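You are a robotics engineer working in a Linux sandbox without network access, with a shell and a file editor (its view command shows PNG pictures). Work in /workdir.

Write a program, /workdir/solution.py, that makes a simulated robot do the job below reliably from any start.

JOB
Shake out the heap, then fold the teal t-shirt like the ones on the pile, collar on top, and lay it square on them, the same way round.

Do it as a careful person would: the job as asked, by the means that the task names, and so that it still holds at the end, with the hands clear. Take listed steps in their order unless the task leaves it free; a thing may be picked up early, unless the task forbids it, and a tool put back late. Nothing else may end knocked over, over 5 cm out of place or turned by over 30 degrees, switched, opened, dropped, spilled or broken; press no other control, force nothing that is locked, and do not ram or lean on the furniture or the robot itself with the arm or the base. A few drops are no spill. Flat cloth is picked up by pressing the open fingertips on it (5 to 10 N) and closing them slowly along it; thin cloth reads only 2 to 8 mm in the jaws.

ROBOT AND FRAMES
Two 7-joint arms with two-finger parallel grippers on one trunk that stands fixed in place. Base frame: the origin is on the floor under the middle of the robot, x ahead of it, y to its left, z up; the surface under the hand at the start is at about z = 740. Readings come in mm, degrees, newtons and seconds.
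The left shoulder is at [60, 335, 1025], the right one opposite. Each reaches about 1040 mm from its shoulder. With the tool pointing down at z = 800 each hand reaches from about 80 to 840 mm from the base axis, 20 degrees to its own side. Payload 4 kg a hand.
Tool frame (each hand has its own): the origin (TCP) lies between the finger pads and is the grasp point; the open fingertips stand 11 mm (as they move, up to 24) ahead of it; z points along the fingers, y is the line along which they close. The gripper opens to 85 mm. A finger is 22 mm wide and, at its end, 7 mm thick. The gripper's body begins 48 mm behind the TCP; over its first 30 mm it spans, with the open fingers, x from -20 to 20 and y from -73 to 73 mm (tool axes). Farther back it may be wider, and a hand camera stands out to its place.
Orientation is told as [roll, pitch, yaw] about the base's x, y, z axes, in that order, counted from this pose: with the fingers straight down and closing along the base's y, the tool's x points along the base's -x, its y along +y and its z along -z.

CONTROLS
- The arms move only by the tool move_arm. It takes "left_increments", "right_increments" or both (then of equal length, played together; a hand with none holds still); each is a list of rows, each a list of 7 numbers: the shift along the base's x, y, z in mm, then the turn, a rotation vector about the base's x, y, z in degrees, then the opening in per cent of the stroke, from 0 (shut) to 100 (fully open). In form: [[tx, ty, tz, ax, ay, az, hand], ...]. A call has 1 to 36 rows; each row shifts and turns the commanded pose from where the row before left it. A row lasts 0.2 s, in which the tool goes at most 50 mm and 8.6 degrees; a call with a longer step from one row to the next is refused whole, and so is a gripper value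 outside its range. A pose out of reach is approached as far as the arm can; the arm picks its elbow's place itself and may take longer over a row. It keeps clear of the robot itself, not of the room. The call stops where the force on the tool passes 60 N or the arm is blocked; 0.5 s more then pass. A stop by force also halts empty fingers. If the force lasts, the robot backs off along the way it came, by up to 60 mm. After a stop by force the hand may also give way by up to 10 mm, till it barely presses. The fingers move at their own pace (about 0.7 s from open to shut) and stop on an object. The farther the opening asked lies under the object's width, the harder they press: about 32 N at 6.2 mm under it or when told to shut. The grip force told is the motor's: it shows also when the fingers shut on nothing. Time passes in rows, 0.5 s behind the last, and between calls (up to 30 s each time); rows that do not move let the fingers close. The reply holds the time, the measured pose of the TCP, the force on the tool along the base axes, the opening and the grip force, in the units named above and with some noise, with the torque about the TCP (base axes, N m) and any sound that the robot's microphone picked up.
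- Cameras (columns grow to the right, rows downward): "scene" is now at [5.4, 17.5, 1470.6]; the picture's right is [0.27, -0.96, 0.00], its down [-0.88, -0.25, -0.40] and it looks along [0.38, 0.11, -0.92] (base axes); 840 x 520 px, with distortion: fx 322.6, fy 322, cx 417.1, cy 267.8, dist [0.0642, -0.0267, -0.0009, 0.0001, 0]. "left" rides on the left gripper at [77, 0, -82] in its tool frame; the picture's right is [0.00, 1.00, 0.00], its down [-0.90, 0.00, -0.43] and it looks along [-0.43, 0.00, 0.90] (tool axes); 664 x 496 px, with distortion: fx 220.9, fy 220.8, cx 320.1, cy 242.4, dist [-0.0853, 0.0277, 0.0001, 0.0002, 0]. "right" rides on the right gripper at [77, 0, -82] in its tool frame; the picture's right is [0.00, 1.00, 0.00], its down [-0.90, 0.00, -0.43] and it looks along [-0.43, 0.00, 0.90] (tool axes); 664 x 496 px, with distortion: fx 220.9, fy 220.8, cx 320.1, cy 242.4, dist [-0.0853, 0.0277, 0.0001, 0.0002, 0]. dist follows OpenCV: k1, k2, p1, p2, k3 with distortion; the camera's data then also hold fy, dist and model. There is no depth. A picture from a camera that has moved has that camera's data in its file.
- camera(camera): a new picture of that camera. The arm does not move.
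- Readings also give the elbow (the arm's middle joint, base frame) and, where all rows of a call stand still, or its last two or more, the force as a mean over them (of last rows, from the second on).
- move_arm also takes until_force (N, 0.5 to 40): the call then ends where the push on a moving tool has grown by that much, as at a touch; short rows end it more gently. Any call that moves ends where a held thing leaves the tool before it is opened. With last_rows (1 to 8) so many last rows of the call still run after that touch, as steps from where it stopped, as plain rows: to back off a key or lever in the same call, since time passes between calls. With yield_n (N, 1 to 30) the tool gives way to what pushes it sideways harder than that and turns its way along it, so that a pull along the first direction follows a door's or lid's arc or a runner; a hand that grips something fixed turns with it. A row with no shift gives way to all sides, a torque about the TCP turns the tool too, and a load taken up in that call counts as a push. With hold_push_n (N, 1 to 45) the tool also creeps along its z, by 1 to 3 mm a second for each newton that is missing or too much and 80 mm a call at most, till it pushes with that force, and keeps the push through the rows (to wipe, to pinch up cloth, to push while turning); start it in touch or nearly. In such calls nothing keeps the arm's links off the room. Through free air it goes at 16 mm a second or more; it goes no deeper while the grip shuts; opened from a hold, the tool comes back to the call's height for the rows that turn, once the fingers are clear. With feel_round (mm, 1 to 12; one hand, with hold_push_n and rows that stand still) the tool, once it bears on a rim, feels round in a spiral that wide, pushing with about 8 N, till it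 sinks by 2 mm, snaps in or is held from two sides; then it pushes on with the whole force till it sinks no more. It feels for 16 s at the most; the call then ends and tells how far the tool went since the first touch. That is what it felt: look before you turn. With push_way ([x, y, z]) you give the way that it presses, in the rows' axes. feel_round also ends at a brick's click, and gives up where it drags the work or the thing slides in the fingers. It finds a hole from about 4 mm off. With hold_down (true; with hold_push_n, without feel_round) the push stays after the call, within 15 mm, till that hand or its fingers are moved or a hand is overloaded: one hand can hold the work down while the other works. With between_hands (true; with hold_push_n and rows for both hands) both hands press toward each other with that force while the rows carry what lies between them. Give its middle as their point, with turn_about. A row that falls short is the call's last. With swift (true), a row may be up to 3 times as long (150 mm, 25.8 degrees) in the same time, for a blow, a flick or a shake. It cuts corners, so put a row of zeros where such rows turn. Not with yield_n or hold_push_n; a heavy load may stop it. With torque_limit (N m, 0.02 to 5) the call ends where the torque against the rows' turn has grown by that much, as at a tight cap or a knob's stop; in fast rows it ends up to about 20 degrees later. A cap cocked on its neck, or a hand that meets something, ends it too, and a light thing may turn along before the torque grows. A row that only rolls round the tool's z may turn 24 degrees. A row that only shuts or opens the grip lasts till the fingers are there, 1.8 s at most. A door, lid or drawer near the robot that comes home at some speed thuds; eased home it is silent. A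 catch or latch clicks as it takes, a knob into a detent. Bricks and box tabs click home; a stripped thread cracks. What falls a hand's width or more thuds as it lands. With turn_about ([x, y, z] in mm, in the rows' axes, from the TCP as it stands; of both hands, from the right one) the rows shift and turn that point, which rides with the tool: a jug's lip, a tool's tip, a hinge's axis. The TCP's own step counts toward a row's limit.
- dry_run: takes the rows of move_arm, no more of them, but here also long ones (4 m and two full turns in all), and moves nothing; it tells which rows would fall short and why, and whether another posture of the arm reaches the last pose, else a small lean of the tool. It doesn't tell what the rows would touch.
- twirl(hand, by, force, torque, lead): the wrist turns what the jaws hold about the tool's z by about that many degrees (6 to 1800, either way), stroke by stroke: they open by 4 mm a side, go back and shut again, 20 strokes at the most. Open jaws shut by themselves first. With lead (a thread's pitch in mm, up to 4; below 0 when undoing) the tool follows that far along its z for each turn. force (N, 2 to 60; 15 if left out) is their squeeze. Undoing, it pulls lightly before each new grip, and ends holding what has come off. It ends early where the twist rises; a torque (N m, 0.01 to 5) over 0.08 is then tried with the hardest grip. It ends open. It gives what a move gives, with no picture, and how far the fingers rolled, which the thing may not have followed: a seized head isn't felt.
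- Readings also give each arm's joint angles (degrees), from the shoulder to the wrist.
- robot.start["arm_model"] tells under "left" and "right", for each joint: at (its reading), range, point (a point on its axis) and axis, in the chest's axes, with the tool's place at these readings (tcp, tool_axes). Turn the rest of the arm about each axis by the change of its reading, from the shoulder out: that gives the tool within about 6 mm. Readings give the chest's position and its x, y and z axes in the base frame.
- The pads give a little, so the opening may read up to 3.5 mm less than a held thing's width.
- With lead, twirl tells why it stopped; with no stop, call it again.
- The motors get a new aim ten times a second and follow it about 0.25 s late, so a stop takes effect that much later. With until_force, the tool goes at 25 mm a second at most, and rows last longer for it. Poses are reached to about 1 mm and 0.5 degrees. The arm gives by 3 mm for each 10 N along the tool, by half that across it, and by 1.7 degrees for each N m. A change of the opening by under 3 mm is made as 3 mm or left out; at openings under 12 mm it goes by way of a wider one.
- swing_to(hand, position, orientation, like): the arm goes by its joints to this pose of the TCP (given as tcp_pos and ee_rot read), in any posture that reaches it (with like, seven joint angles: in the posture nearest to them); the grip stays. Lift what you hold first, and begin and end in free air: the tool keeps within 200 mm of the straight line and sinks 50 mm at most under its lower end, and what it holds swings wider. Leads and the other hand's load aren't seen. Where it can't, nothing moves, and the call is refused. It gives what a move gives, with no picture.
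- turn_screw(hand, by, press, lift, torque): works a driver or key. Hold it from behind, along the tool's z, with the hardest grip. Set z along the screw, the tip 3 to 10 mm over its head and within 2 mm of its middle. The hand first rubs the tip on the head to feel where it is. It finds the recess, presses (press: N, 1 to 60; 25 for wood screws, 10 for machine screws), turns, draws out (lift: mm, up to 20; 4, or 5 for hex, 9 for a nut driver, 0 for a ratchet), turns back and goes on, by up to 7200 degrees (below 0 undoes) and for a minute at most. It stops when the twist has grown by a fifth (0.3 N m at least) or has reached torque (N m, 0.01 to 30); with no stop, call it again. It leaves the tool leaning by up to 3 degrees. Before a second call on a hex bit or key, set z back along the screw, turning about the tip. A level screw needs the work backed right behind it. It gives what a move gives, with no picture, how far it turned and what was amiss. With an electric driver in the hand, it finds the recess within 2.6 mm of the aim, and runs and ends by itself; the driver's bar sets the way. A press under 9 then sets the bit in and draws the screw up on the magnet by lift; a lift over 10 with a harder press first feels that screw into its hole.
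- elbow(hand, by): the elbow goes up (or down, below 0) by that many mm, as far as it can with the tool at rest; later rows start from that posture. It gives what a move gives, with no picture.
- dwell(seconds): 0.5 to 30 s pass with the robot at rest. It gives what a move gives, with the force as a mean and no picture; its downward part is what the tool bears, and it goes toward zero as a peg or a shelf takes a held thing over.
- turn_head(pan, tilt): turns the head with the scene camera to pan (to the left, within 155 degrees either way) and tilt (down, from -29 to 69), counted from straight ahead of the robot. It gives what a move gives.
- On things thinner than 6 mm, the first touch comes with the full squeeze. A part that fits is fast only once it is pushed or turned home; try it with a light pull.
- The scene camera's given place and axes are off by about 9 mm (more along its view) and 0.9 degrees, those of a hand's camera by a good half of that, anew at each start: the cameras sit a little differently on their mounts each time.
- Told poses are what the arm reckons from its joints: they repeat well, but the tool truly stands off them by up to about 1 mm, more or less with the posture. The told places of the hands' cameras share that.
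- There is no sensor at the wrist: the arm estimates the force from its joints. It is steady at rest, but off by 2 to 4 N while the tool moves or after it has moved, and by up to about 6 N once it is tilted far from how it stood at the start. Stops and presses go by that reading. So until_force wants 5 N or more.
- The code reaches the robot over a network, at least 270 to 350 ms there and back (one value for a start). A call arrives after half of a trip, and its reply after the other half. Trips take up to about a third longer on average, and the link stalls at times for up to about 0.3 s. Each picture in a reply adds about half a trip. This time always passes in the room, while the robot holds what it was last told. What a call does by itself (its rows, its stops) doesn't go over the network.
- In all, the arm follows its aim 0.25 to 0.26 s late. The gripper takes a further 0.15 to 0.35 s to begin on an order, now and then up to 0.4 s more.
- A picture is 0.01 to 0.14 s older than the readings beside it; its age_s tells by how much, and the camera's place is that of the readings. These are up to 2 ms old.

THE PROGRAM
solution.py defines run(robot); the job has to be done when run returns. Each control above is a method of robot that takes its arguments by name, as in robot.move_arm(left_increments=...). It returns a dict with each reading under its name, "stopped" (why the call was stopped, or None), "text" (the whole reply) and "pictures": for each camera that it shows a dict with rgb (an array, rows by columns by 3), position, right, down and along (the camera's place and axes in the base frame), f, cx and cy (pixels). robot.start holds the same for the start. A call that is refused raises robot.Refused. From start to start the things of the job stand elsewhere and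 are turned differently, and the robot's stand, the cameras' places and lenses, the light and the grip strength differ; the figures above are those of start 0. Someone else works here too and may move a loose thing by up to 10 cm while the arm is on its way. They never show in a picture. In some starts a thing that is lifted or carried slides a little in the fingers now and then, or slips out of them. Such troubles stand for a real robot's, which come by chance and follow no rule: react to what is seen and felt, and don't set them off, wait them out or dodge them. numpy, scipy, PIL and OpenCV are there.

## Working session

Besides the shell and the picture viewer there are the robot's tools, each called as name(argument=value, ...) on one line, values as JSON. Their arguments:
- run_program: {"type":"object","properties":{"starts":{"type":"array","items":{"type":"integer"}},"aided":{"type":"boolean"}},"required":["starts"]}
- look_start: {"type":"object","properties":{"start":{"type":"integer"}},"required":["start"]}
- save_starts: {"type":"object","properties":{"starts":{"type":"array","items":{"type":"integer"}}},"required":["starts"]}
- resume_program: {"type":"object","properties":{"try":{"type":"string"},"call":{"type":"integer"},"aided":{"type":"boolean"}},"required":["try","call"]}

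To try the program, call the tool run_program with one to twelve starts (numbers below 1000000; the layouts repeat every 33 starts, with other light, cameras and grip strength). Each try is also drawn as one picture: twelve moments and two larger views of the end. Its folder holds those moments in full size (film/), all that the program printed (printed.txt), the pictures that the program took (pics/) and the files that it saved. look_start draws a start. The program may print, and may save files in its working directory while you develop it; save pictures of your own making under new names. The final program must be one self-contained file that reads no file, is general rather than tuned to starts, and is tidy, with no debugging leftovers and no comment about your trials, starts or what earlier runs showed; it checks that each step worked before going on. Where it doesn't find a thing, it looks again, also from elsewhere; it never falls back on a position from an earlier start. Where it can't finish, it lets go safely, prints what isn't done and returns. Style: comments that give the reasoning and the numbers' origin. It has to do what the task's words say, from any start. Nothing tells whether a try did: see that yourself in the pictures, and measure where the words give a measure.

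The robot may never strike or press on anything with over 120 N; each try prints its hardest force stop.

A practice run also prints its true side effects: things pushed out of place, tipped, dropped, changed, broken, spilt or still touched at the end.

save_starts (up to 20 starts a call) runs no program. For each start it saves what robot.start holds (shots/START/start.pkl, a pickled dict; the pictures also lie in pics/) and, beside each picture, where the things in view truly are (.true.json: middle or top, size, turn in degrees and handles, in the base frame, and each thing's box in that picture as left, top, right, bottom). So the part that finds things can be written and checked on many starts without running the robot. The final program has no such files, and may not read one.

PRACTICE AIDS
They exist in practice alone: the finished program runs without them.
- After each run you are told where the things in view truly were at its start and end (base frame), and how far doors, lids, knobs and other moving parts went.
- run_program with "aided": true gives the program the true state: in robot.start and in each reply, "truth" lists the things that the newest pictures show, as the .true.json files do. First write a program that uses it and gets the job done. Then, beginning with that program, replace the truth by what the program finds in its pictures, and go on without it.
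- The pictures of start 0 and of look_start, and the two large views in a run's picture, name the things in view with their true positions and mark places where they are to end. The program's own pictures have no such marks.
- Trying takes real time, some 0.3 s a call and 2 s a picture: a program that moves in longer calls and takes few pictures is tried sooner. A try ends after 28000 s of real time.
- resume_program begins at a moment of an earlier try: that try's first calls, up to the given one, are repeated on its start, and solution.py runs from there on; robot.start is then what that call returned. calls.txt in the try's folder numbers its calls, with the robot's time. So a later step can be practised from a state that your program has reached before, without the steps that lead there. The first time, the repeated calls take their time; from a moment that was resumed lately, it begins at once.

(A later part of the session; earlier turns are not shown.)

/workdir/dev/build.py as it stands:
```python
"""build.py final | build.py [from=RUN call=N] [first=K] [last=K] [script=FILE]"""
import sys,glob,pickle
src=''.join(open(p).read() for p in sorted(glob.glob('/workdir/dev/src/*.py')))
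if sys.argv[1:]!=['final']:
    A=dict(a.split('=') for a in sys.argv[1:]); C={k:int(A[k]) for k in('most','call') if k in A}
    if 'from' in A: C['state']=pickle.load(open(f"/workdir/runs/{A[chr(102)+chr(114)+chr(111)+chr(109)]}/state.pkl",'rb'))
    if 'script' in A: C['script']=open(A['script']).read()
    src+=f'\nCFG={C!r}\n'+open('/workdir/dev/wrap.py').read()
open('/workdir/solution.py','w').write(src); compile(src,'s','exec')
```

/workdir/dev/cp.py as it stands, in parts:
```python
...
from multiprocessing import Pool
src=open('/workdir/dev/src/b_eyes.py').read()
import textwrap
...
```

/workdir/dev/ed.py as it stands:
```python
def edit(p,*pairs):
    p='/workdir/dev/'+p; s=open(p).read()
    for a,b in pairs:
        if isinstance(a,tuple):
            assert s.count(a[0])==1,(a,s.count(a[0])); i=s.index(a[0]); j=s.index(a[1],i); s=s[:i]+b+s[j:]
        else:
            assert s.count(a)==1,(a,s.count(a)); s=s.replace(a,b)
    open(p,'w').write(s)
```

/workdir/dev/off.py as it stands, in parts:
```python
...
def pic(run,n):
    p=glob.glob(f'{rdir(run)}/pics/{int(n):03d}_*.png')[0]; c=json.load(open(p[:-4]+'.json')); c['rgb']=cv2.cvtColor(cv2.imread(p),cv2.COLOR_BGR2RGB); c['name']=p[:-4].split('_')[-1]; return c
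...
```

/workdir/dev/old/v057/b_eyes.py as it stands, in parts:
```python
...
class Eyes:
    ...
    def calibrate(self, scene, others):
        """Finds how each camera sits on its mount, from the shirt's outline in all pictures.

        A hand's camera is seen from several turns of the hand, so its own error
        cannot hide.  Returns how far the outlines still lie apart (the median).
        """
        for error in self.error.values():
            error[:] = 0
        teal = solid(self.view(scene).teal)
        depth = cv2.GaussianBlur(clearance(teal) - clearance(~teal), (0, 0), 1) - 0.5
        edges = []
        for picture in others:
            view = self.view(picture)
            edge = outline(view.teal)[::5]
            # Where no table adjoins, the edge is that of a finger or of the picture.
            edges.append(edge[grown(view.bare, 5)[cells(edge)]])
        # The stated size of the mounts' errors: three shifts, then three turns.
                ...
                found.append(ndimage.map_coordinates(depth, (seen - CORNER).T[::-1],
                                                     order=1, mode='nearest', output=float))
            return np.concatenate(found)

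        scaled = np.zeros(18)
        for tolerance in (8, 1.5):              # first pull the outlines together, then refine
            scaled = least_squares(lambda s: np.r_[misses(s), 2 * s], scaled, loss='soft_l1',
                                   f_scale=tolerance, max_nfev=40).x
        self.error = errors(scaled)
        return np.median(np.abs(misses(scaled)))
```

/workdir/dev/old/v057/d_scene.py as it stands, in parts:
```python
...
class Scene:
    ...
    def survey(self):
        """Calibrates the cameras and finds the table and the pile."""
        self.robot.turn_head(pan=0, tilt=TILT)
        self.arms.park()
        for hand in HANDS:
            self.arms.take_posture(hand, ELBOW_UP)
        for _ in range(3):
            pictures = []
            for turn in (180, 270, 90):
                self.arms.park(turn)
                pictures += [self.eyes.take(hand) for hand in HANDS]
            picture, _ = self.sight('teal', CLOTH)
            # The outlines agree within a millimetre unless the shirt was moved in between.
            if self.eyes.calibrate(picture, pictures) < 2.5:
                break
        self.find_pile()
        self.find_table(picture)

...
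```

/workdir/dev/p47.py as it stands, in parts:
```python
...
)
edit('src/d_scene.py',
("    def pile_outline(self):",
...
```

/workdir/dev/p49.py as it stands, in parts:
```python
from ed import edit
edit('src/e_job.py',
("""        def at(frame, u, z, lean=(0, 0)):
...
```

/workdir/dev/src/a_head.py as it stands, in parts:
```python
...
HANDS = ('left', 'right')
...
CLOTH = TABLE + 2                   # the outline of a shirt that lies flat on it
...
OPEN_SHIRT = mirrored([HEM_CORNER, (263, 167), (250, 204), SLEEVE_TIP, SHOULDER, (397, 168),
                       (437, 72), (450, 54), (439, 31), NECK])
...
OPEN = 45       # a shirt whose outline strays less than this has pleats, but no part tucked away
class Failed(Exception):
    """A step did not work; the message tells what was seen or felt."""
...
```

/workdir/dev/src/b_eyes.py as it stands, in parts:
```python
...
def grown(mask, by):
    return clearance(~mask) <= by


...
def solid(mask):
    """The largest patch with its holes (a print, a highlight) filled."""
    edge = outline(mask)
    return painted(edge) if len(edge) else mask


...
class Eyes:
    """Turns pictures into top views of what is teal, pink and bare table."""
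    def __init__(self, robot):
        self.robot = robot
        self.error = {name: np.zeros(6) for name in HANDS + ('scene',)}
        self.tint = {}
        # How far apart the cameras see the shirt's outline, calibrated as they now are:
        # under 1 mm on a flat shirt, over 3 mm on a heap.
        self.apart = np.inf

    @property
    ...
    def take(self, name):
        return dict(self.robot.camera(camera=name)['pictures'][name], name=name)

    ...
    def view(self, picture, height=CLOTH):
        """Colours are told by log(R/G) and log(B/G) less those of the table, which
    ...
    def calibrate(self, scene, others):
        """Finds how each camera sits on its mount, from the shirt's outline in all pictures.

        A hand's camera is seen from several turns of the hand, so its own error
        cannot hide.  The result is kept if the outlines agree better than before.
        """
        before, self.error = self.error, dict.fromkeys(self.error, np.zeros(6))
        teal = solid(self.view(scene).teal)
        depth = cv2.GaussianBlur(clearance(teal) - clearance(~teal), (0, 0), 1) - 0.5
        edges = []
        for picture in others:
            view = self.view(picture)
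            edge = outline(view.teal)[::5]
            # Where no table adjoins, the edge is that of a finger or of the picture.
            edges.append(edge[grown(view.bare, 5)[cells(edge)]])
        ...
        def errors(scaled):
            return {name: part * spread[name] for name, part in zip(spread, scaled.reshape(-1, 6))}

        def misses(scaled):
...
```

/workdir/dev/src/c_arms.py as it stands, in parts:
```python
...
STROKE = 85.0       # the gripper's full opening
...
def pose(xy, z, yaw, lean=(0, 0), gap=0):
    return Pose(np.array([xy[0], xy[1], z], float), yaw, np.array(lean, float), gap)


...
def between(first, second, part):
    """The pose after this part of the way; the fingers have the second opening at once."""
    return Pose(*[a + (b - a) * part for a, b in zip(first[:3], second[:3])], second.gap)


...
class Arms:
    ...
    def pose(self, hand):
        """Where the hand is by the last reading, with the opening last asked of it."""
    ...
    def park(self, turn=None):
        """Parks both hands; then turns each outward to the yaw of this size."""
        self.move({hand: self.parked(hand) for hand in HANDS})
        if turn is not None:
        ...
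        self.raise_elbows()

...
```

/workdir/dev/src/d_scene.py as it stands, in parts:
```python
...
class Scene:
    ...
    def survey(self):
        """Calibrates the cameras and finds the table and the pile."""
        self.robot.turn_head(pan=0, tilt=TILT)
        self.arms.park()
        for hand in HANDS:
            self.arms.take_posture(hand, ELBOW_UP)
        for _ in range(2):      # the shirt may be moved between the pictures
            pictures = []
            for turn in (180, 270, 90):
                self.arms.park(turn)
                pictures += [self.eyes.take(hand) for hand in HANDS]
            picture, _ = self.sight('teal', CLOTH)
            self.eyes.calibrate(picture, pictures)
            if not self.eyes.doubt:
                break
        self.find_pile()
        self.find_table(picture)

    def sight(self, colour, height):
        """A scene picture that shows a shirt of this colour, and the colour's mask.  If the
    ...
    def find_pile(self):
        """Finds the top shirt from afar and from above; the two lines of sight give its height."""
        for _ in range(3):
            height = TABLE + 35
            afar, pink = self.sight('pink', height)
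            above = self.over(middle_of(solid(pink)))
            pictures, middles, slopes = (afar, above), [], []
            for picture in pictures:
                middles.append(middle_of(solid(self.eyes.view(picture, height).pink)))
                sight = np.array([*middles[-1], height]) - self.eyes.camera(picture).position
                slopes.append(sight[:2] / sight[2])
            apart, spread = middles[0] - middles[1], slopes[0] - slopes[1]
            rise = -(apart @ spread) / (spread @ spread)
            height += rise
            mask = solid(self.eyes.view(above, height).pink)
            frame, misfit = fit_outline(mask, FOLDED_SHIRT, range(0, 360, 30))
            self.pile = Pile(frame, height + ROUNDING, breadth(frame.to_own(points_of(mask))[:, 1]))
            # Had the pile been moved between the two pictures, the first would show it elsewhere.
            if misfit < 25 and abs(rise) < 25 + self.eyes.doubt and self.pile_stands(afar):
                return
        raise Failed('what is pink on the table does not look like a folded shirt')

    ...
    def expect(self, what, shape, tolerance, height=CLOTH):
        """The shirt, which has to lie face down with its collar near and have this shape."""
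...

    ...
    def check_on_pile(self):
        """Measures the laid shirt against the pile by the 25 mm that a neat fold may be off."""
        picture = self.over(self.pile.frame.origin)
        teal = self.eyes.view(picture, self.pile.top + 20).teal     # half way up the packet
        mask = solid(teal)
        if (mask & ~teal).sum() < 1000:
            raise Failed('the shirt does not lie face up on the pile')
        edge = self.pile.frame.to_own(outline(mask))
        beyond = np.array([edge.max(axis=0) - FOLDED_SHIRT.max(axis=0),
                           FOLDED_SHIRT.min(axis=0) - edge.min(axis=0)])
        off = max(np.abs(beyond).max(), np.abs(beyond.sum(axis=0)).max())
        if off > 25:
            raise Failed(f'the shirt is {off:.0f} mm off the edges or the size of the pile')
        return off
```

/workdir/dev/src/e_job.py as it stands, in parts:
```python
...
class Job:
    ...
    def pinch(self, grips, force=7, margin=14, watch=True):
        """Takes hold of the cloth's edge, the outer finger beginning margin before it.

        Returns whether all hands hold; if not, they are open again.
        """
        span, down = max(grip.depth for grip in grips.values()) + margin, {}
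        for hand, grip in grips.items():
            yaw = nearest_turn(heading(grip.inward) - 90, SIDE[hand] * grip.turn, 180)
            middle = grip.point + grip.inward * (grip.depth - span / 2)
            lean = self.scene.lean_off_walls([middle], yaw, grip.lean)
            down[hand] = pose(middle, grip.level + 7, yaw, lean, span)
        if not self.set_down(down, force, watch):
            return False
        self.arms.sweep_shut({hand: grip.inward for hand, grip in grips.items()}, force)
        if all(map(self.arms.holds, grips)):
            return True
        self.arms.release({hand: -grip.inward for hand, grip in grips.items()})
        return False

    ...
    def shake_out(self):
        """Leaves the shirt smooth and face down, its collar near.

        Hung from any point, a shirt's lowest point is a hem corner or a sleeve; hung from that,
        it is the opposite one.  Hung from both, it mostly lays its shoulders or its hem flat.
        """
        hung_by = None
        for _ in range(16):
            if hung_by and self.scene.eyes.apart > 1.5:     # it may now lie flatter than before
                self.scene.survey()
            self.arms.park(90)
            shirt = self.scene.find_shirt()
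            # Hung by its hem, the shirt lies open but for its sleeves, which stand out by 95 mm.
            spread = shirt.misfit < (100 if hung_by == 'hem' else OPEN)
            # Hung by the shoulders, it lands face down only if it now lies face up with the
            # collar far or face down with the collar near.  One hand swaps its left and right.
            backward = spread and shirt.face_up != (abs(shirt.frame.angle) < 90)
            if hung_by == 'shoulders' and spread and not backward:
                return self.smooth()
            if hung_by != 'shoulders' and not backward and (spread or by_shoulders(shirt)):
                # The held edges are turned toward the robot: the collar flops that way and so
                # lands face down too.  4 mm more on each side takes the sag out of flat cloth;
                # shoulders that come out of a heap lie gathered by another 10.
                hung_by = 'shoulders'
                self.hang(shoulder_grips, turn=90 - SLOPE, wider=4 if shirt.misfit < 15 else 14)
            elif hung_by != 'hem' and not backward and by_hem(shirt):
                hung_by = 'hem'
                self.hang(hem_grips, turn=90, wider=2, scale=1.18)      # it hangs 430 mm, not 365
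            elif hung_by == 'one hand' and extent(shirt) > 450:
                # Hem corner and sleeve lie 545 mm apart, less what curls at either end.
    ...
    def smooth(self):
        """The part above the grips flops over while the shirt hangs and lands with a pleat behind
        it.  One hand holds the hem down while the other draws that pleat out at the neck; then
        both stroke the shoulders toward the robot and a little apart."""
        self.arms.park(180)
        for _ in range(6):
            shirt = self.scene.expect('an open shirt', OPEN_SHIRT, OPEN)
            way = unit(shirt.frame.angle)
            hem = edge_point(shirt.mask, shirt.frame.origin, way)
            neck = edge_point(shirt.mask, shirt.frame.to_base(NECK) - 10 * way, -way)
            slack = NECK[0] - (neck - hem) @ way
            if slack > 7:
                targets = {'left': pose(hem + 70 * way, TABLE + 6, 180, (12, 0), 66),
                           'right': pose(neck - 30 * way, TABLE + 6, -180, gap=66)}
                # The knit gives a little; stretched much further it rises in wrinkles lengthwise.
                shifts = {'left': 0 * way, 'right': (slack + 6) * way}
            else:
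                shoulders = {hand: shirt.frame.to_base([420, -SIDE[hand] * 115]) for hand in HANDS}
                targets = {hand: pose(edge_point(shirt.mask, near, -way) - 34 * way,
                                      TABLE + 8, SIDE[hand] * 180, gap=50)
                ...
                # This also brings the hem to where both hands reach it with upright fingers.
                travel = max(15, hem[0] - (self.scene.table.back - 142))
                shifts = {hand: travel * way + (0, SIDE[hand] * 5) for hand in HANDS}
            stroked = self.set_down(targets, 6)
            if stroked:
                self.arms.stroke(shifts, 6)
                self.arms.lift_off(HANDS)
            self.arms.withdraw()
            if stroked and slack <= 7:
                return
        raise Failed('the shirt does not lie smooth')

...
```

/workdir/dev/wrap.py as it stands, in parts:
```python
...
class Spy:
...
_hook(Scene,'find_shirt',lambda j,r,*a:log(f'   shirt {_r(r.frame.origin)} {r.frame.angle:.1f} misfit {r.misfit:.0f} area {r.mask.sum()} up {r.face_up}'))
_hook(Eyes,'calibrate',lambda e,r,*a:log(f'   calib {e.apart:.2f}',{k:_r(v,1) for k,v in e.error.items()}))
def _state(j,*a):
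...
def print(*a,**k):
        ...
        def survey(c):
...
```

```bash
cd /workdir/dev; for s in 120 121 122; do echo "-- $s"; grep -E "calib|^pile |^!!|^==" ../runs/061_start$s/log.txt | cut -c1-200; done; python3 sq.py 061_start120 061_start121
```

```text
-- 120
   calib 0.66 {'left': [-0.4, -1.6, 4.2, -0.6, 0.3, -0.8], 'right': [0.2, -4.0, -7.0, -0.4, -0.1, -0.2], 'scene': [-2.3, 11.3, -3.8, -0.4, 1.4, -0.5]}
pile [509, -415] a-4.7 top777 w179 table [201, 826, 457, -587] 
!! case heap
== heap at call 52
   calib inf {'left': [0.0, 0.0, 0.0, 0.0, 0.0, 0.0], 'right': [0.0, 0.0, 0.0, 0.0, 0.0, 0.0], 'scene': [0.0, 0.0, 0.0, 0.0, 0.0, 0.0]}
   calib inf {'left': [0.0, 0.0, 0.0, 0.0, 0.0, 0.0], 'right': [0.0, 0.0, 0.0, 0.0, 0.0, 0.0], 'scene': [0.0, 0.0, 0.0, 0.0, 0.0, 0.0]}
pile [509, -414] a-4.4 top789 w171 table [221, 854, 489, -563] 
== draw_out done at call 124, 218s, 561r
   calib inf {'left': [0.0, 0.0, 0.0, 0.0, 0.0, 0.0], 'right': [0.0, 0.0, 0.0, 0.0, 0.0, 0.0], 'scene': [0.0, 0.0, 0.0, 0.0, 0.0, 0.0]}
   calib inf {'left': [0.0, 0.0, 0.0, 0.0, 0.0, 0.0], 'right': [0.0, 0.0, 0.0, 0.0, 0.0, 0.0], 'scene': [0.0, 0.0, 0.0, 0.0, 0.0, 0.0]}
pile [508, -414] a-4.7 top789 w171 table [221, 854, 489, -563] 
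== draw_out done at call 195, 344s, 885r
   calib inf {'left': [0.0, 0.0, 0.0, 0.0, 0.0, 0.0], 'right': [0.0, 0.0, 0.0, 0.0, 0.0, 0.0], 'scene': [0.0, 0.0, 0.0, 0.0, 0.0, 0.0]}
   calib inf {'left': [0.0, 0.0, 0.0, 0.0, 0.0, 0.0], 'right': [0.0, 0.0, 0.0, 0.0, 0.0, 0.0], 'scene': [0.0, 0.0, 0.0, 0.0, 0.0, 0.0]}
pile [509, -413] a-5.1 top789 w170 table [221, 854, 489, -563] 
== draw_out done at call 266, 469s, 1222r
   calib inf {'left': [0.0, 0.0, 0.0, 0.0, 0.0, 0.0], 'right': [0.0, 0.0, 0.0, 0.0, 0.0, 0.0], 'scene': [0.0, 0.0, 0.0, 0.0, 0.0, 0.0]}
   calib inf {'left': [0.0, 0.0, 0.0, 0.0, 0.0, 0.0], 'right': [0.0, 0.0, 0.0, 0.0, 0.0, 0.0], 'scene': [0.0, 0.0, 0.0, 0.0, 0.0, 0.0]}
pile [509, -414] a-4.4 top789 w171 table [221, 854, 489, -563] 
== draw_out done at call 338, 596s, 1512r
   calib 2.26 {'left': [6.7, 1.9, 13.5, 0.5, -0.6, -1.7], 'right': [-1.9, -4.5, 7.2, 0.3, 0.3, -0.1], 'scene': [43.5, 20.8, 16.1, -0.2, -1.4, -0.6]}
pile [508, -415] a-4.8 top766 w178 table [204, 814, 456, -558] 
== draw_out done at call 391, 694s, 1717r
   calib 2.02 {'left': [4.9, -6.4, 8.2, -0.8, -0.5, -0.8], 'right': [-5.9, -4.9, 2.0, -0.1, 0.4, 0.4], 'scene': [-35.3, -45.7, -9.5, -4.2, 3.5, -0.3]}
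!! The pile was moved.
!! The pile was moved.
!! The pile was moved.
== let_go done at call 440, 768s, 1789r
!! As what is pink on the table does not look like a folded shirt, going on with shaking out.
== draw_out done at call 462, 813s, 1929r
   calib 1.40 {'left': [1.8, -2.9, 6.8, -0.5, -0.2, -0.3], 'right': [-5.9, -5.1, -2.6, -0.2, 0.5, 0.2], 'scene': [-63.3, -20.2, -23.7, -2.5, 5.1, -0.6]}
!! The pile was moved.
!! The pile was moved.
!! The pile was moved.
== let_go done at call 511, 889s, 2007r
!! As what is pink on the table does not look like a folded shirt, going on with shaking out.
== draw_out done at call 533, 937s, 2138r
== hang by end_grips
== draw_out done at call 579, 1032s, 2400r
== hang by end_grips
== hang by hem_grips
!! The shirt was moved or the fingers missed it; looking again.
== let_go done at call 630, 1121s, 2625r
!! As a corner of the shirt is not where its outline says, going on with shaking out.
== draw_out done at call 652, 1167s, 2753r
== hang by end_grips
== hang by shoulder_grips
== smooth done at call 741, 1326s, 3175r
== fold_side done at call 763, 1368s, 3257r
== fold_side done at call 785, 1408s, 3353r
== fold_hem done at call 806, 1445s, 3468r
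== lay_on_pile done at call 828, 1488s, 3618r
!! The shirt lies folded on the pile, within 7 mm of edges and size.
-- 121
   calib 0.59 {'left': [3.0, -5.0, -5.9, -0.3, 0.5, -0.1], 'right': [2.3, 0.6, -2.6, -0.5, -0.2, -0.6], 'scene': [0.7, 12.1, -6.2, 1.0, 0.3, -1.3]}
pile [424, -430] a5.9 top779 w178 table [202, 826, 456, -588] 
!! case heap
== heap at call 52
   calib inf {'left': [0.0, 0.0, 0.0, 0.0, 0.0, 0.0], 'right': [0.0, 0.0, 0.0, 0.0, 0.0, 0.0], 'scene': [0.0, 0.0, 0.0, 0.0, 0.0, 0.0]}
   calib inf {'left': [0.0, 0.0, 0.0, 0.0, 0.0, 0.0], 'right': [0.0, 0.0, 0.0, 0.0, 0.0, 0.0], 'scene': [0.0, 0.0, 0.0, 0.0, 0.0, 0.0]}
pile [423, -434] a5.5 top750 w192 table [204, 811, 464, -568] 
== draw_out done at call 124, 222s, 489r
   calib 1.52 {'left': [3.8, -5.1, 3.8, 0.2, 0.4, -0.1], 'right': [4.2, -7.8, 5.0, -1.0, -0.5, -0.7], 'scene': [-27.2, -26.5, 0.7, -1.4, 1.9, -1.6]}
pile [427, -429] a6.0 top784 w170 table [207, 811, 451, -594] 
== hang by end_grips
   calib 1.52 {'left': [3.8, -5.1, 3.8, 0.2, 0.4, -0.1], 'right': [4.2, -7.8, 5.0, -1.0, -0.5, -0.7], 'scene': [-27.2, -26.5, 0.7, -1.4, 1.9, -1.6]}
pile [427, -428] a5.9 top784 w170 table [207, 811, 451, -595] 
== hang by shoulder_grips
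   calib 1.12 {'left': [4.1, -5.3, -1.5, -0.2, 0.4, -0.2], 'right': [3.2, -1.1, 0.6, -0.5, -0.3, -0.7], 'scene': [9.6, 6.2, -3.7, 0.6, -0.2, -1.2]}
pile [424, -430] a6.0 top776 w178 table [202, 820, 456, -581] 
== let_go done at call 376, 636s, 1354r
!! As the shirt does not lie smooth, going on with shaking out.
== hang by shoulder_grips
== smooth done at call 440, 744s, 1633r
== fold_side done at call 462, 784s, 1724r
== fold_side done at call 484, 826s, 1828r
== fold_hem done at call 504, 864s, 1949r
== lay_on_pile done at call 526, 908s, 2183r
!! The shirt lies folded on the pile, within 13 mm of edges and size.
-- 122
   calib 0.56 {'left': [-2.4, -6.2, 4.1, 0.0, 0.1, -0.0], 'right': [-3.2, -3.7, 7.1, -0.4, 0.2, -0.8], 'scene': [4.2, 15.2, -2.3, 1.1, -1.1, -0.4]}
pile [378, -376] a15.2 top779 w177 table [202, 825, 456, -587] 
!! case heap
== heap at call 52
   calib inf {'left': [0.0, 0.0, 0.0, 0.0, 0.0, 0.0], 'right': [0.0, 0.0, 0.0, 0.0, 0.0, 0.0], 'scene': [0.0, 0.0, 0.0, 0.0, 0.0, 0.0]}
   calib inf {'left': [0.0, 0.0, 0.0, 0.0, 0.0, 0.0], 'right': [0.0, 0.0, 0.0, 0.0, 0.0, 0.0], 'scene': [0.0, 0.0, 0.0, 0.0, 0.0, 0.0]}
pile [379, -380] a14.4 top782 w180 table [203, 817, 439, -604] 
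== let_go done at call 121, 203s, 423r
!! As the left hand has lost the cloth, going on with shaking out.
!! The shirt was moved or the fingers missed it; looking again.
== let_go done at call 153, 258s, 615r
!! As the left hand has lost the cloth, going on with shaking out.
== draw_out done at call 175, 304s, 752r
   calib 1.54 {'left': [-4.7, -2.5, 16.1, 1.2, 0.2, 0.7], 'right': [-6.3, -8.2, 10.8, -0.7, 0.4, -0.4], 'scene': [15.7, -22.3, 13.0, -1.8, -1.8, 0.6]}
pile [377, -376] a15.1 top766 w182 table [205, 797, 454, -571] 
== hang by end_grips
   calib 1.27 {'left': [0.5, -5.9, 6.2, 0.2, -0.3, 0.1], 'right': [-5.3, -1.6, 10.3, 0.1, 0.6, -0.9], 'scene': [-6.2, 13.6, -3.4, 0.8, -0.5, -0.7]}
pile [378, -375] a15.4 top781 w175 table [200, 820, 452, -592] 
== hang by shoulder_grips
== smooth done at call 341, 566s, 1356r
== fold_side done at call 363, 604s, 1441r
== fold_side done at call 385, 644s, 1551r
== fold_hem done at call 406, 684s, 1663r
== lay_on_pile done at call 428, 724s, 1851r
!! The shirt lies folded on the pile, within 5 mm of edges and size.
```

View /workdir/dev/s.jpg

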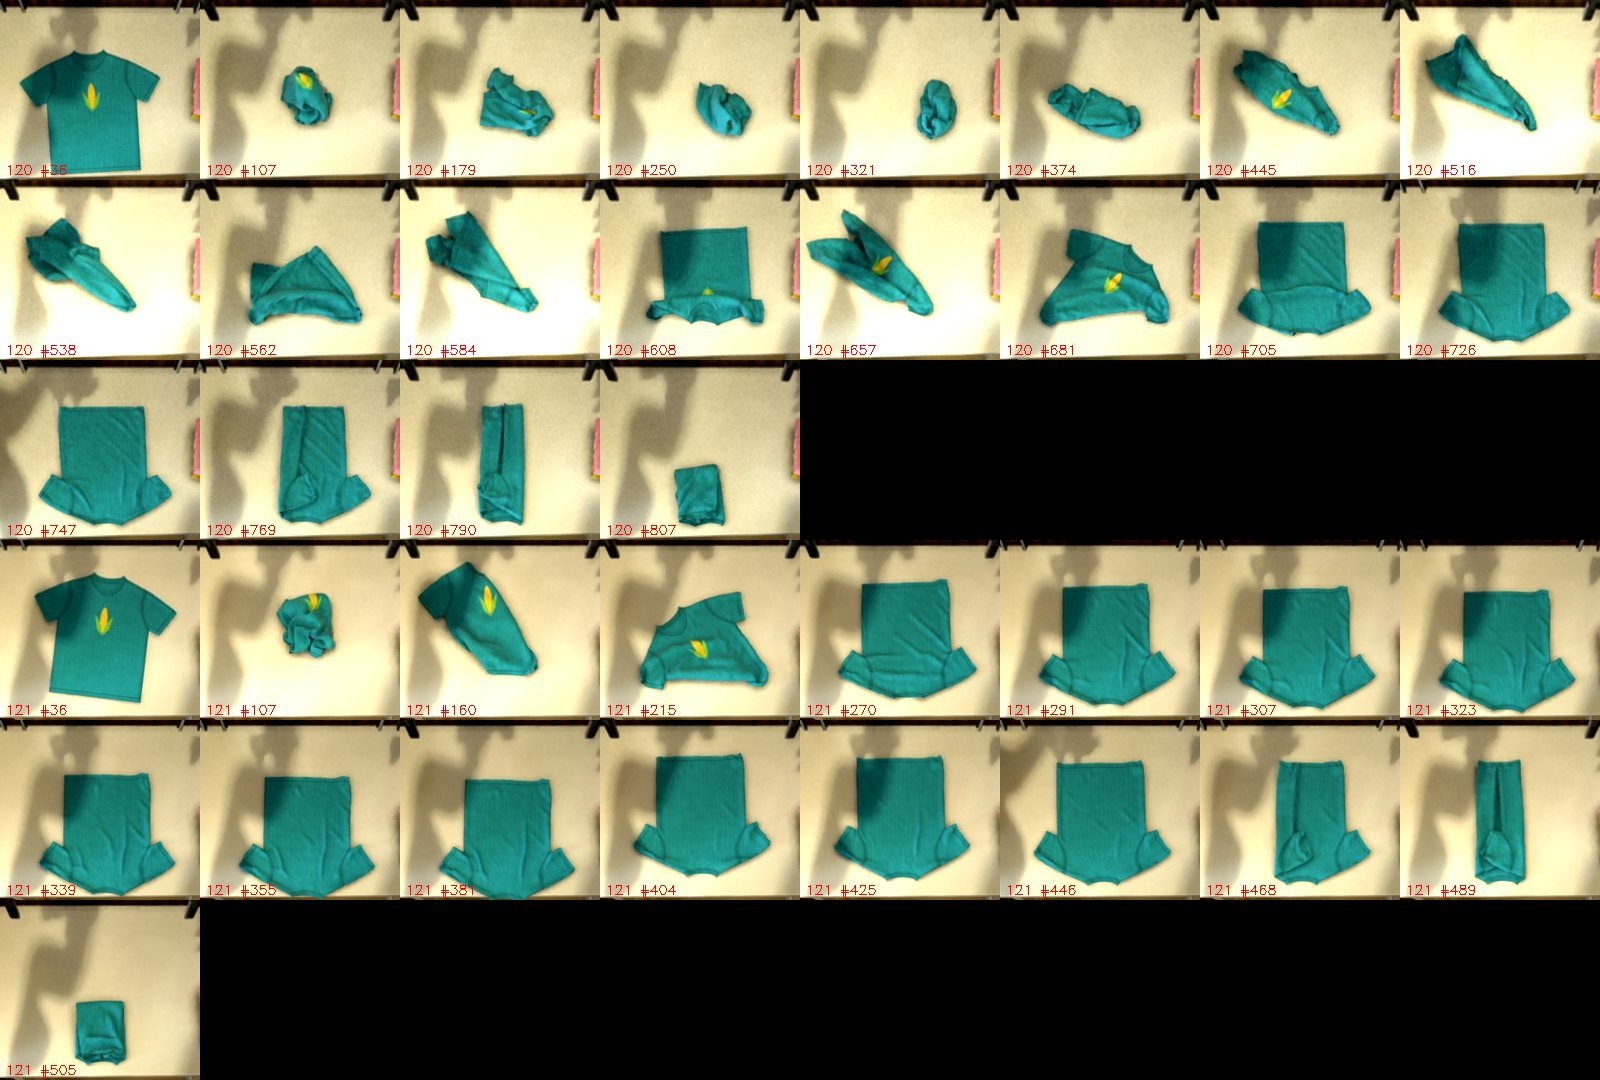

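```bash
cd /workdir/dev; cp old/v057/b_eyes.py src/b_eyes.py; cat > /tmp/e5.py <<'EOF'
import sys; sys.path.insert(0,'/workdir/dev')
from ed import edit
edit('src/b_eyes.py',
('''        self.tint = {}

''','''        self.tint = {}
        # Until it is calibrated, the scene camera's stated errors put things so far off.
        self.doubt = 35

'''),
('''        cannot hide.  Returns how far the outlines still lie apart (the median).
        """
        for error in self.error.values():
            error[:] = 0
''','''        cannot hide.
        """
'''),
('''        self.error = errors(scaled)
        return np.median(np.abs(misses(scaled)))
''','''        # The outlines agree within a millimetre unless the shirt was moved in between.
        if np.median(np.abs(misses(scaled))) < 2.5:
            self.error, self.doubt = errors(scaled), 0
'''))
edit('src/d_scene.py',
(('        for _ in range(2):      # the shirt may','        self.find_pile()'),'''        for _ in range(3):
            picture, teal = self.sight('teal', CLOTH)
            # A heap's outline lies at no one height, and would mislead the calibration.
            if not self.eyes.doubt or solid(teal).sum() < 0.75 * OPEN_AREA:
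                break
            pictures = []
            for turn in (180, 270, 90):
                self.arms.park(turn)
                pictures += [self.eyes.take(hand) for hand in HANDS]
            self.eyes.calibrate(picture, pictures)
'''))
EOF
echo; sed -n '/def survey/,/def sight/p' src/d_scene.py; cat > pv.py <<'EOF'
exec(open('/workdir/dev/off.py').read())
print(cv2.contourArea(np.float32(OPEN_SHIRT)))
for d in sum([sorted(glob.glob(f'/workdir/runs/{a}*')) for a in sys.argv[1:]],[]):
    run=os.path.basename(d); E=Eyes(None)
    R=[os.path.basename(p)[:3] for p in sorted(glob.glob(f'{d}/pics/*_right.png')) if not os.path.basename(p).startswith('000')]
    E.view(pic(run,R[0])); v=E.view(pic(run,R[-1]),798); near=grown(solid(v.teal),100)
    t=solid(v.teal); far=v.pink&near&~grown(t,15)
    print(run,v.pink.sum(),(v.pink&near).sum(),far.sum(),(solid(v.pink)&~grown(t,25)).sum(), end=' | ')
EOF
python3 pv.py 057 059 061
```

```text
    def survey(self):
        """Calibrates the cameras and finds the table and the pile."""
        self.robot.turn_head(pan=0, tilt=TILT)
        self.arms.park()
        for hand in HANDS:
            self.arms.take_posture(hand, ELBOW_UP)
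        for _ in range(2):      # the shirt may be moved between the pictures
            pictures = []
            for turn in (180, 270, 90):
                self.arms.park(turn)
                pictures += [self.eyes.take(hand) for hand in HANDS]
            picture, _ = self.sight('teal', CLOTH)
            self.eyes.calibrate(picture, pictures)
            if not self.eyes.doubt:
                break
        self.find_pile()
        self.find_table(picture)

    def sight(self, colour, height):
159135.0
057_start2024 0 0 0 0 | 057_start2025 0 0 0 0 | 057_start2026 0 0 0 0 | 057_start2027 0 0 0 0 | 057_start2028 0 0 0 0 | 057_start2029 0 0 0 0 | 057_start2030 0 0 0 0 | 057_start2031 0 0 0 0 | 057_start2032 0 0 0 0 | 057_start2033 0 0 0 0 | 057_start2034 0 0 0 0 | 057_start2035 0 0 0 0 | 059_start2036 0 0 0 0 | 059_start2037 0 0 0 0 | 059_start2038 0 0 0 0 | 059_start2039 0 0 0 0 | 059_start2040 0 0 0 0 | 059_start2041 0 0 0 0 | 059_start2042 0 0 0 0 | 059_start2043 0 0 0 0 | 059_start2044 0 0 0 0 | 059_start2045 0 0 0 0 | 059_start2046 0 0 0 0 | 059_start2047 0 0 0 0 | 061_start120 4861 4861 2134 654 | 061_start121 0 0 0 0 | 061_start122 0 0 0 0 | 061_start123 0 0 0 0 | 061_start124 0 0 0 0 | 061_start125 0 0 0 0 | 061_start126 0 0 0 0 | 061_start127 0 0 0 0 | 
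```

```bash
cd /workdir/dev; cp old/v057/b_eyes.py src/b_eyes.py; cat > /tmp/e5.py <<'EOF'
import sys; sys.path.insert(0,'/workdir/dev')
from ed import edit
edit('src/b_eyes.py',
('''        self.tint = {}

''','''        self.tint = {}
        # Until it is calibrated, the scene camera's stated errors may put things so far off.
        self.doubt = 35

'''),
('''        cannot hide.  Returns how far the outlines still lie apart (the median).
        """
        for error in self.error.values():
            error[:] = 0
''','''        cannot hide.  Returns whether the outlines could be brought to agree.
        """
'''),
('''        self.error = errors(scaled)
        return np.median(np.abs(misses(scaled)))
''','''        # They agree within a millimetre unless the shirt was moved between the pictures.
        if np.median(np.abs(misses(scaled))) < 2.5:
            self.error, self.doubt = errors(scaled), 0
        return not self.doubt
'''))
edit('src/d_scene.py',
('        for _ in range(2):      # the shirt may be moved between the pictures\n','        for _ in range(3):\n'),
('''            picture, _ = self.sight('teal', CLOTH)
            self.eyes.calibrate(picture, pictures)
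            if not self.eyes.doubt:
''','''            picture, teal = self.sight('teal', CLOTH)
            # A heap's outline lies at no one height and would mislead the calibration.
            heap = solid(teal).sum() < 0.75 * cv2.contourArea(np.float32(OPEN_SHIRT))
            if heap or self.eyes.calibrate(picture, pictures):
'''),
('''        teal = self.eyes.view(picture, self.pile.top + 20).teal     # half way up the packet
        mask = solid(teal)
        if (mask & ~teal).sum() < 1000:
            raise Failed('the shirt does not lie face up on the pile')
''','''        view = self.eyes.view(picture, self.pile.top + 20)      # half way up the packet
        mask = solid(view.teal)
        if (mask & ~view.teal).sum() < 1000:
            raise Failed('the shirt does not lie face up on the pile')
        # Seen from here the packet hides 15 mm more than it covers; 10 mm more make this strip.
        if solid(view.pink).sum() > 10 * self.pile.width:
            raise Failed('the shirt does not cover the pile')
'''))
edit('src/e_job.py',
('''            if hung_by and self.scene.eyes.apart > 1.5:     # it may now lie flatter than before
                self.scene.survey()
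''',''),
('''spread and not backward:
                return self.smooth()
''','''spread and not backward:
                if self.scene.eyes.doubt:       # at first it was a heap
                    self.scene.survey()
                return self.smooth()
'''),
('''            down[hand] = pose(middle, grip.level + 7, yaw, lean, span)
''','''            down[hand] = pose(middle, grip.level + 7, yaw, lean, span + self.scene.eyes.doubt)
'''),
('''        for _ in range(6):
            shirt = self.scene.expect('an open shirt', OPEN_SHIRT, OPEN)
''','''        # What three pulls leave of the slack is no pleat, but wrinkles from the heap.
        for allowed in (7, 7, 7, 20, 20, 20):
            shirt = self.scene.expect('an open shirt', OPEN_SHIRT, OPEN)
'''),
('if slack > 7:','if slack > allowed:'),('slack <= 7','slack <= allowed'))
w=open('/workdir/dev/wrap.py').read().replace("calib {e.apart:.2f}","calib {r}")
open('/workdir/dev/wrap.py','w').write(w)
EOF
python3 /tmp/e5.py; awk 'length>100{print FILENAME": "FNR}' src/*.py; grep -n "apart" src/*.py | grep -v farthest; diff src/d_scene.py old/v057/d_scene.py; sed -n '/    def pinch/,/def take_hold/p' src/e_job.py
python3 mk_r1.py 120=heap 128=heap 129=heap 130=heap 131=hang:2:1:right && python3 build.py script=r1.py most=800
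```

```text
src/b_eyes.py:62:    """Points along the sides of a polygon, 1 mm apart."""
src/d_scene.py:68:            apart, spread = middles[0] - middles[1], slopes[0] - slopes[1]
src/d_scene.py:69:            rise = -(apart @ spread) / (spread @ spread)
src/e_job.py:268:                # Hem corner and sleeve lie 545 mm apart, less what curls at either end.
src/e_job.py:328:        both stroke the shoulders toward the robot and a little apart."""
src/e_job.py:420:            # The hands stand as near each other as their bodies allow, leaning apart.  Leaning
30,33c30,32
<             picture, teal = self.sight('teal', CLOTH)
<             # A heap's outline lies at no one height and would mislead the calibration.
<             heap = solid(teal).sum() < 0.75 * cv2.contourArea(np.float32(OPEN_SHIRT))
<             if heap or self.eyes.calibrate(picture, pictures):
---
>             picture, _ = self.sight('teal', CLOTH)
>             # The outlines agree within a millimetre unless the shirt was moved in between.
>             if self.eyes.calibrate(picture, pictures) < 2.5:
75c74
<             if misfit < 25 and abs(rise) < 25 + self.eyes.doubt and self.pile_stands(afar):
---
>             if misfit < 25 and abs(rise) < 25 and self.pile_stands(afar):
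125c124
<         if (pink & ~grown(painted(self.pile_outline()), 14 + self.eyes.doubt)).sum() < 300:
---
>         if (pink & ~grown(painted(self.pile_outline()), 14)).sum() < 300:
158,160c157,159
<         view = self.eyes.view(picture, self.pile.top + 20)      # half way up the packet
<         mask = solid(view.teal)
<         if (mask & ~view.teal).sum() < 1000:
---
>         teal = self.eyes.view(picture, self.pile.top + 20).teal     # half way up the packet
>         mask = solid(teal)
>         if (mask & ~teal).sum() < 1000:
162,164d160
<         # Seen from here the packet hides 15 mm more than it covers; 10 mm more make this strip.
<         if solid(view.pink).sum() > 10 * self.pile.width:
<             raise Failed('the shirt does not cover the pile')
    def pinch(self, grips, force=7, margin=14, watch=True):
        """Takes hold of the cloth's edge, the outer finger beginning margin before it.

        Returns whether all hands hold; if not, they are open again.
        """
        span, down = max(grip.depth for grip in grips.values()) + margin, {}
        for hand, grip in grips.items():
            yaw = nearest_turn(heading(grip.inward) - 90, SIDE[hand] * grip.turn, 180)
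            middle = grip.point + grip.inward * (grip.depth - span / 2)
            lean = self.scene.lean_off_walls([middle], yaw, grip.lean)
            down[hand] = pose(middle, grip.level + 7, yaw, lean, span + self.scene.eyes.doubt)
        if not self.set_down(down, force, watch):
            return False
        self.arms.sweep_shut({hand: grip.inward for hand, grip in grips.items()}, force)
        if all(map(self.arms.holds, grips)):
            return True
        self.arms.release({hand: -grip.inward for hand, grip in grips.items()})
        return False

    def take_hold(self, look, choose_grips, **options):
```

```bash
cd /workdir/dev; cat > /tmp/e6.py <<'EOF'
import sys; sys.path.insert(0,'/workdir/dev')
from ed import edit
edit('src/e_job.py',
('''        span, down = max(grip.depth for grip in grips.values()) + margin, {}
''','''        span, down = max(grip.depth for grip in grips.values()) + margin, {}
        # Where the edge's place is in doubt, the fingers begin so much farther apart.
        gap = min(span + self.scene.eyes.doubt, STROKE)
'''),('lean, span + self.scene.eyes.doubt)','lean, gap)'))
edit('src/d_scene.py',('hides 15 mm more than it covers; 10 mm more make this strip.','hides some 15 mm more than it covers, which leaves 10 of 25.'))
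EOF
python3 /tmp/e6.py; awk 'length>100{print FILENAME": "FNR}' src/*.py; python3 build.py script=r1.py most=750
```

```text
(no output)
```

run_program(starts=[120,128,129,130,131])

```text
start 120: the program ran to its end; ended at 1192 s after 634 calls; force stops 0; side effects: none; picture: runs/062_start120/film.png
truly, at the start (base frame, mm): teal t-shirt middle [447.0, 44.0, 742.0], its own corners (two of the hem, then the upper outer ends) [[211.0, 204.0, 742.0], [220.0, -129.0, 742.0], [569.0, -205.0, 743.0], [555.0, 299.0, 743.0]], the middle of its top edge [650.0, 50.0, 742.0], 100% lying open; folded pink t-shirt middle [507.0, -414.0, 771.0], turned -96.0 degrees; folded yellow t-shirt middle [505.0, -428.0, 750.0], turned -98.0 degrees
truly, at the end (base frame, mm): teal t-shirt middle [539.0, 132.0, 751.0], its own corners (two of the hem, then the upper outer ends) [[562.0, 386.0, 746.0], [653.0, 113.0, 750.0], [412.0, -12.0, 741.0], [682.0, 265.0, 756.0]], the middle of its top edge [591.0, 35.0, 742.0], 46% lying open; folded pink t-shirt middle [507.0, -414.0, 771.0], turned -96.0 degrees; folded yellow t-shirt middle [505.0, -428.0, 750.0], turned -98.0 degrees
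case heap
The shirt was moved or the fingers missed it; looking again.
The shirt was moved or the fingers missed it; looking again.
The shirt was moved or the fingers missed it; looking again.
The shirt was moved or the fingers missed it; looking again.
As the fingers do not get hold of the shirt, going on with shaking out.
The shirt was moved or the fingers missed it; looking again.
The shirt was moved or the fingers missed it; looking again.
The shirt was moved or the fingers missed it; looking again.
The shirt was moved or the fingers missed it; looking again.
As the fingers do not get hold of the shirt, going on with shaking out.
The shirt was moved or the fingers missed it; looking again.
The shirt was moved or the fingers missed it; looking again.
The shirt was moved or the fingers missed it; looking again.
The shirt was moved or the fingers missed it; looking again.
As the fingers do not get hold of the shirt, going on with shaking out.
The shirt was moved or the fingers missed it; looking again.
The shirt was moved or the fingers missed it; looking again.
The shirt was moved or the fingers missed it; looking again.
The shirt was moved or the fingers missed it; looking again.
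As the fingers do not get hold of the shirt, going on with shaking out.
The shirt was moved or the fingers missed it; looking again.
The shirt was moved or the fingers missed it; looking again.
The shirt was moved or the fingers missed it; looking again.
The shirt was moved or the fingers missed it; looking again.
As the fingers do not get hold of the shirt, going on with shaking out.
The shirt was moved or the fingers missed it; looking again.
The shirt was moved or the fingers missed it; looking again.
The shirt was moved or the fingers missed it; looking again.
The shirt was moved or the fingers missed it; looking again.
As the fingers do not get hold of the shirt, going on with shaking out.
The shirt was moved or the fingers missed it; looking again.
The shirt was moved or the fingers missed it; looking again.
The shirt was moved or the fingers missed it; looking again.
As the cloth has slipped out of the fingers, going on with shaking out.
The shirt was moved or the fingers missed it; looking again.
The shirt was moved or the fingers missed it; looking again.
The shirt was moved or the fingers missed it; looking again.
The shirt was moved or the fingers missed it; looking again.
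Not done: Failed('the fingers do not get hold of the shirt')

start 128: the program ran to its end; ended at 1569 s after 751 calls; force stops 0; side effects: none; picture: runs/062_start128/film.png
truly, at the start (base frame, mm): teal t-shirt middle [497.0, 72.0, 742.0], its own corners (two of the hem, then the upper outer ends) [[304.0, 282.0, 742.0], [237.0, -44.0, 742.0], [559.0, -197.0, 743.0], [657.0, 297.0, 741.0]], the middle of its top edge [696.0, 32.0, 742.0], 100% lying open; folded pink t-shirt middle [515.0, -367.0, 771.0], turned -82.0 degrees; folded yellow t-shirt middle [517.0, -371.0, 750.0], turned -84.0 degrees
truly, at the end (base frame, mm): teal t-shirt middle [449.0, 36.0, 747.0], its own corners (two of the hem, then the upper outer ends) [[655.0, -112.0, 753.0], [645.0, 187.0, 743.0], [356.0, 251.0, 747.0], [330.0, -177.0, 761.0]], the middle of its top edge [436.0, 22.0, 742.0], 72% lying open; folded pink t-shirt middle [515.0, -367.0, 771.0], turned -82.0 degrees; folded yellow t-shirt middle [517.0, -371.0, 750.0], turned -84.0 degrees
case heap
As the heap does not come open, going on with shaking out.
Not done: Enough()

start 129: the program ran to its end; ended at 1469 s after 751 calls; force stops 0; side effects: none; picture: runs/062_start129/film.png
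truly, at the start (base frame, mm): teal t-shirt middle [491.0, 48.0, 742.0], its own corners (two of the hem, then the upper outer ends) [[281.0, 241.0, 742.0], [242.0, -90.0, 742.0], [575.0, -216.0, 743.0], [634.0, 285.0, 743.0]], the middle of its top edge [693.0, 24.0, 742.0], 100% lying open; folded pink t-shirt middle [377.0, -336.0, 771.0], turned -93.0 degrees; folded yellow t-shirt middle [375.0, -348.0, 750.0], turned -96.0 degrees
truly, at the end (base frame, mm): teal t-shirt middle [436.0, 46.0, 751.0], its own corners (two of the hem, then the upper outer ends) [[308.0, -170.0, 753.0], [561.0, -51.0, 742.0], [435.0, 273.0, 743.0], [581.0, 23.0, 744.0]], the middle of its top edge [397.0, 201.0, 763.0], 41% lying open; folded pink t-shirt middle [377.0, -336.0, 771.0], turned -93.0 degrees; folded yellow t-shirt middle [375.0, -348.0, 750.0], turned -96.0 degrees
case heap
As there is no edge of the shirt near [ 645. -162.], going on with shaking out.
As there is no edge of the shirt near [ 649. -142.], going on with shaking out.
Not done: Enough()

start 130: the program ran to its end; ended at 1458 s after 736 calls; force stops 2, the hardest at 60 N; side effects: none; picture: runs/062_start130/film.png
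truly, at the start (base frame, mm): teal t-shirt middle [462.0, -52.0, 742.0], its own corners (two of the hem, then the upper outer ends) [[228.0, 111.0, 742.0], [233.0, -222.0, 742.0], [580.0, -303.0, 743.0], [573.0, 202.0, 743.0]], the middle of its top edge [665.0, -49.0, 742.0], 100% lying open; folded pink t-shirt middle [445.0, -491.0, 771.0], turned -89.0 degrees; folded yellow t-shirt middle [444.0, -499.0, 750.0], turned -92.0 degrees
truly, at the end (base frame, mm): teal t-shirt middle [553.0, 78.0, 752.0], its own corners (two of the hem, then the upper outer ends) [[753.0, 161.0, 742.0], [628.0, 108.0, 766.0], [362.0, -92.0, 763.0], [671.0, 200.0, 743.0]], the middle of its top edge [501.0, 99.0, 765.0], 41% lying open; folded pink t-shirt middle [445.0, -491.0, 771.0], turned -89.0 degrees; folded yellow t-shirt middle [444.0, -499.0, 750.0], turned -92.0 degrees
case heap
The shirt was moved or the fingers missed it; looking again.
The shirt was moved or the fingers missed it; looking again.
The shirt was moved or the fingers missed it; looking again.
As the heap does not come open, going on with shaking out.
The shirt was moved or the fingers missed it; looking again.
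The shirt was moved or the fingers missed it; looking again.
As the cloth has slipped out of the fingers, going on with shaking out.
As a move was stopped: stopped in row 3 (left hand): the force on the tool passed its limit at 60 N (the readings are from after the stop); the commanded pose is now the measured one, going on with shaking out.
Not done: Blocked('a move was stopped: stopped in row 3 (left hand): the force on the tool passed its limit at 60 N (the readings are from after the stop); the commanded pose is now the measured one')

start 131: the program ran to its end; ended at 930 s after 502 calls; force stops 0; side effects: none; picture: runs/062_start131/film.png
truly, at the start (base frame, mm): teal t-shirt middle [495.0, 2.0, 742.0], its own corners (two of the hem, then the upper outer ends) [[252.0, 151.0, 742.0], [277.0, -181.0, 742.0], [629.0, -240.0, 743.0], [590.0, 263.0, 743.0]], the middle of its top edge [697.0, 18.0, 742.0], 100% lying open; folded pink t-shirt middle [519.0, -399.0, 771.0], turned -107.0 degrees; folded yellow t-shirt middle [515.0, -406.0, 750.0], turned -110.0 degrees
truly, at the end (base frame, mm): teal t-shirt middle [513.0, -402.0, 793.0], its own corners (two of the hem, then the upper outer ends) [[598.0, -402.0, 787.0], [575.0, -451.0, 791.0], [578.0, -369.0, 792.0], [542.0, -445.0, 798.0]], the middle of its top edge [625.0, -444.0, 781.0], 28% lying open; folded pink t-shirt middle [519.0, -399.0, 771.0], turned -107.0 degrees; folded yellow t-shirt middle [515.0, -406.0, 750.0], turned -110.0 degrees
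case hang:2:1:right
As a slip was forced, going on with shaking out.
As the shirt strays 31 mm from the outline of a shirt that lies flat, going on with shaking out.
The shirt lies folded on the pile, within 10 mm of edges and size.
```

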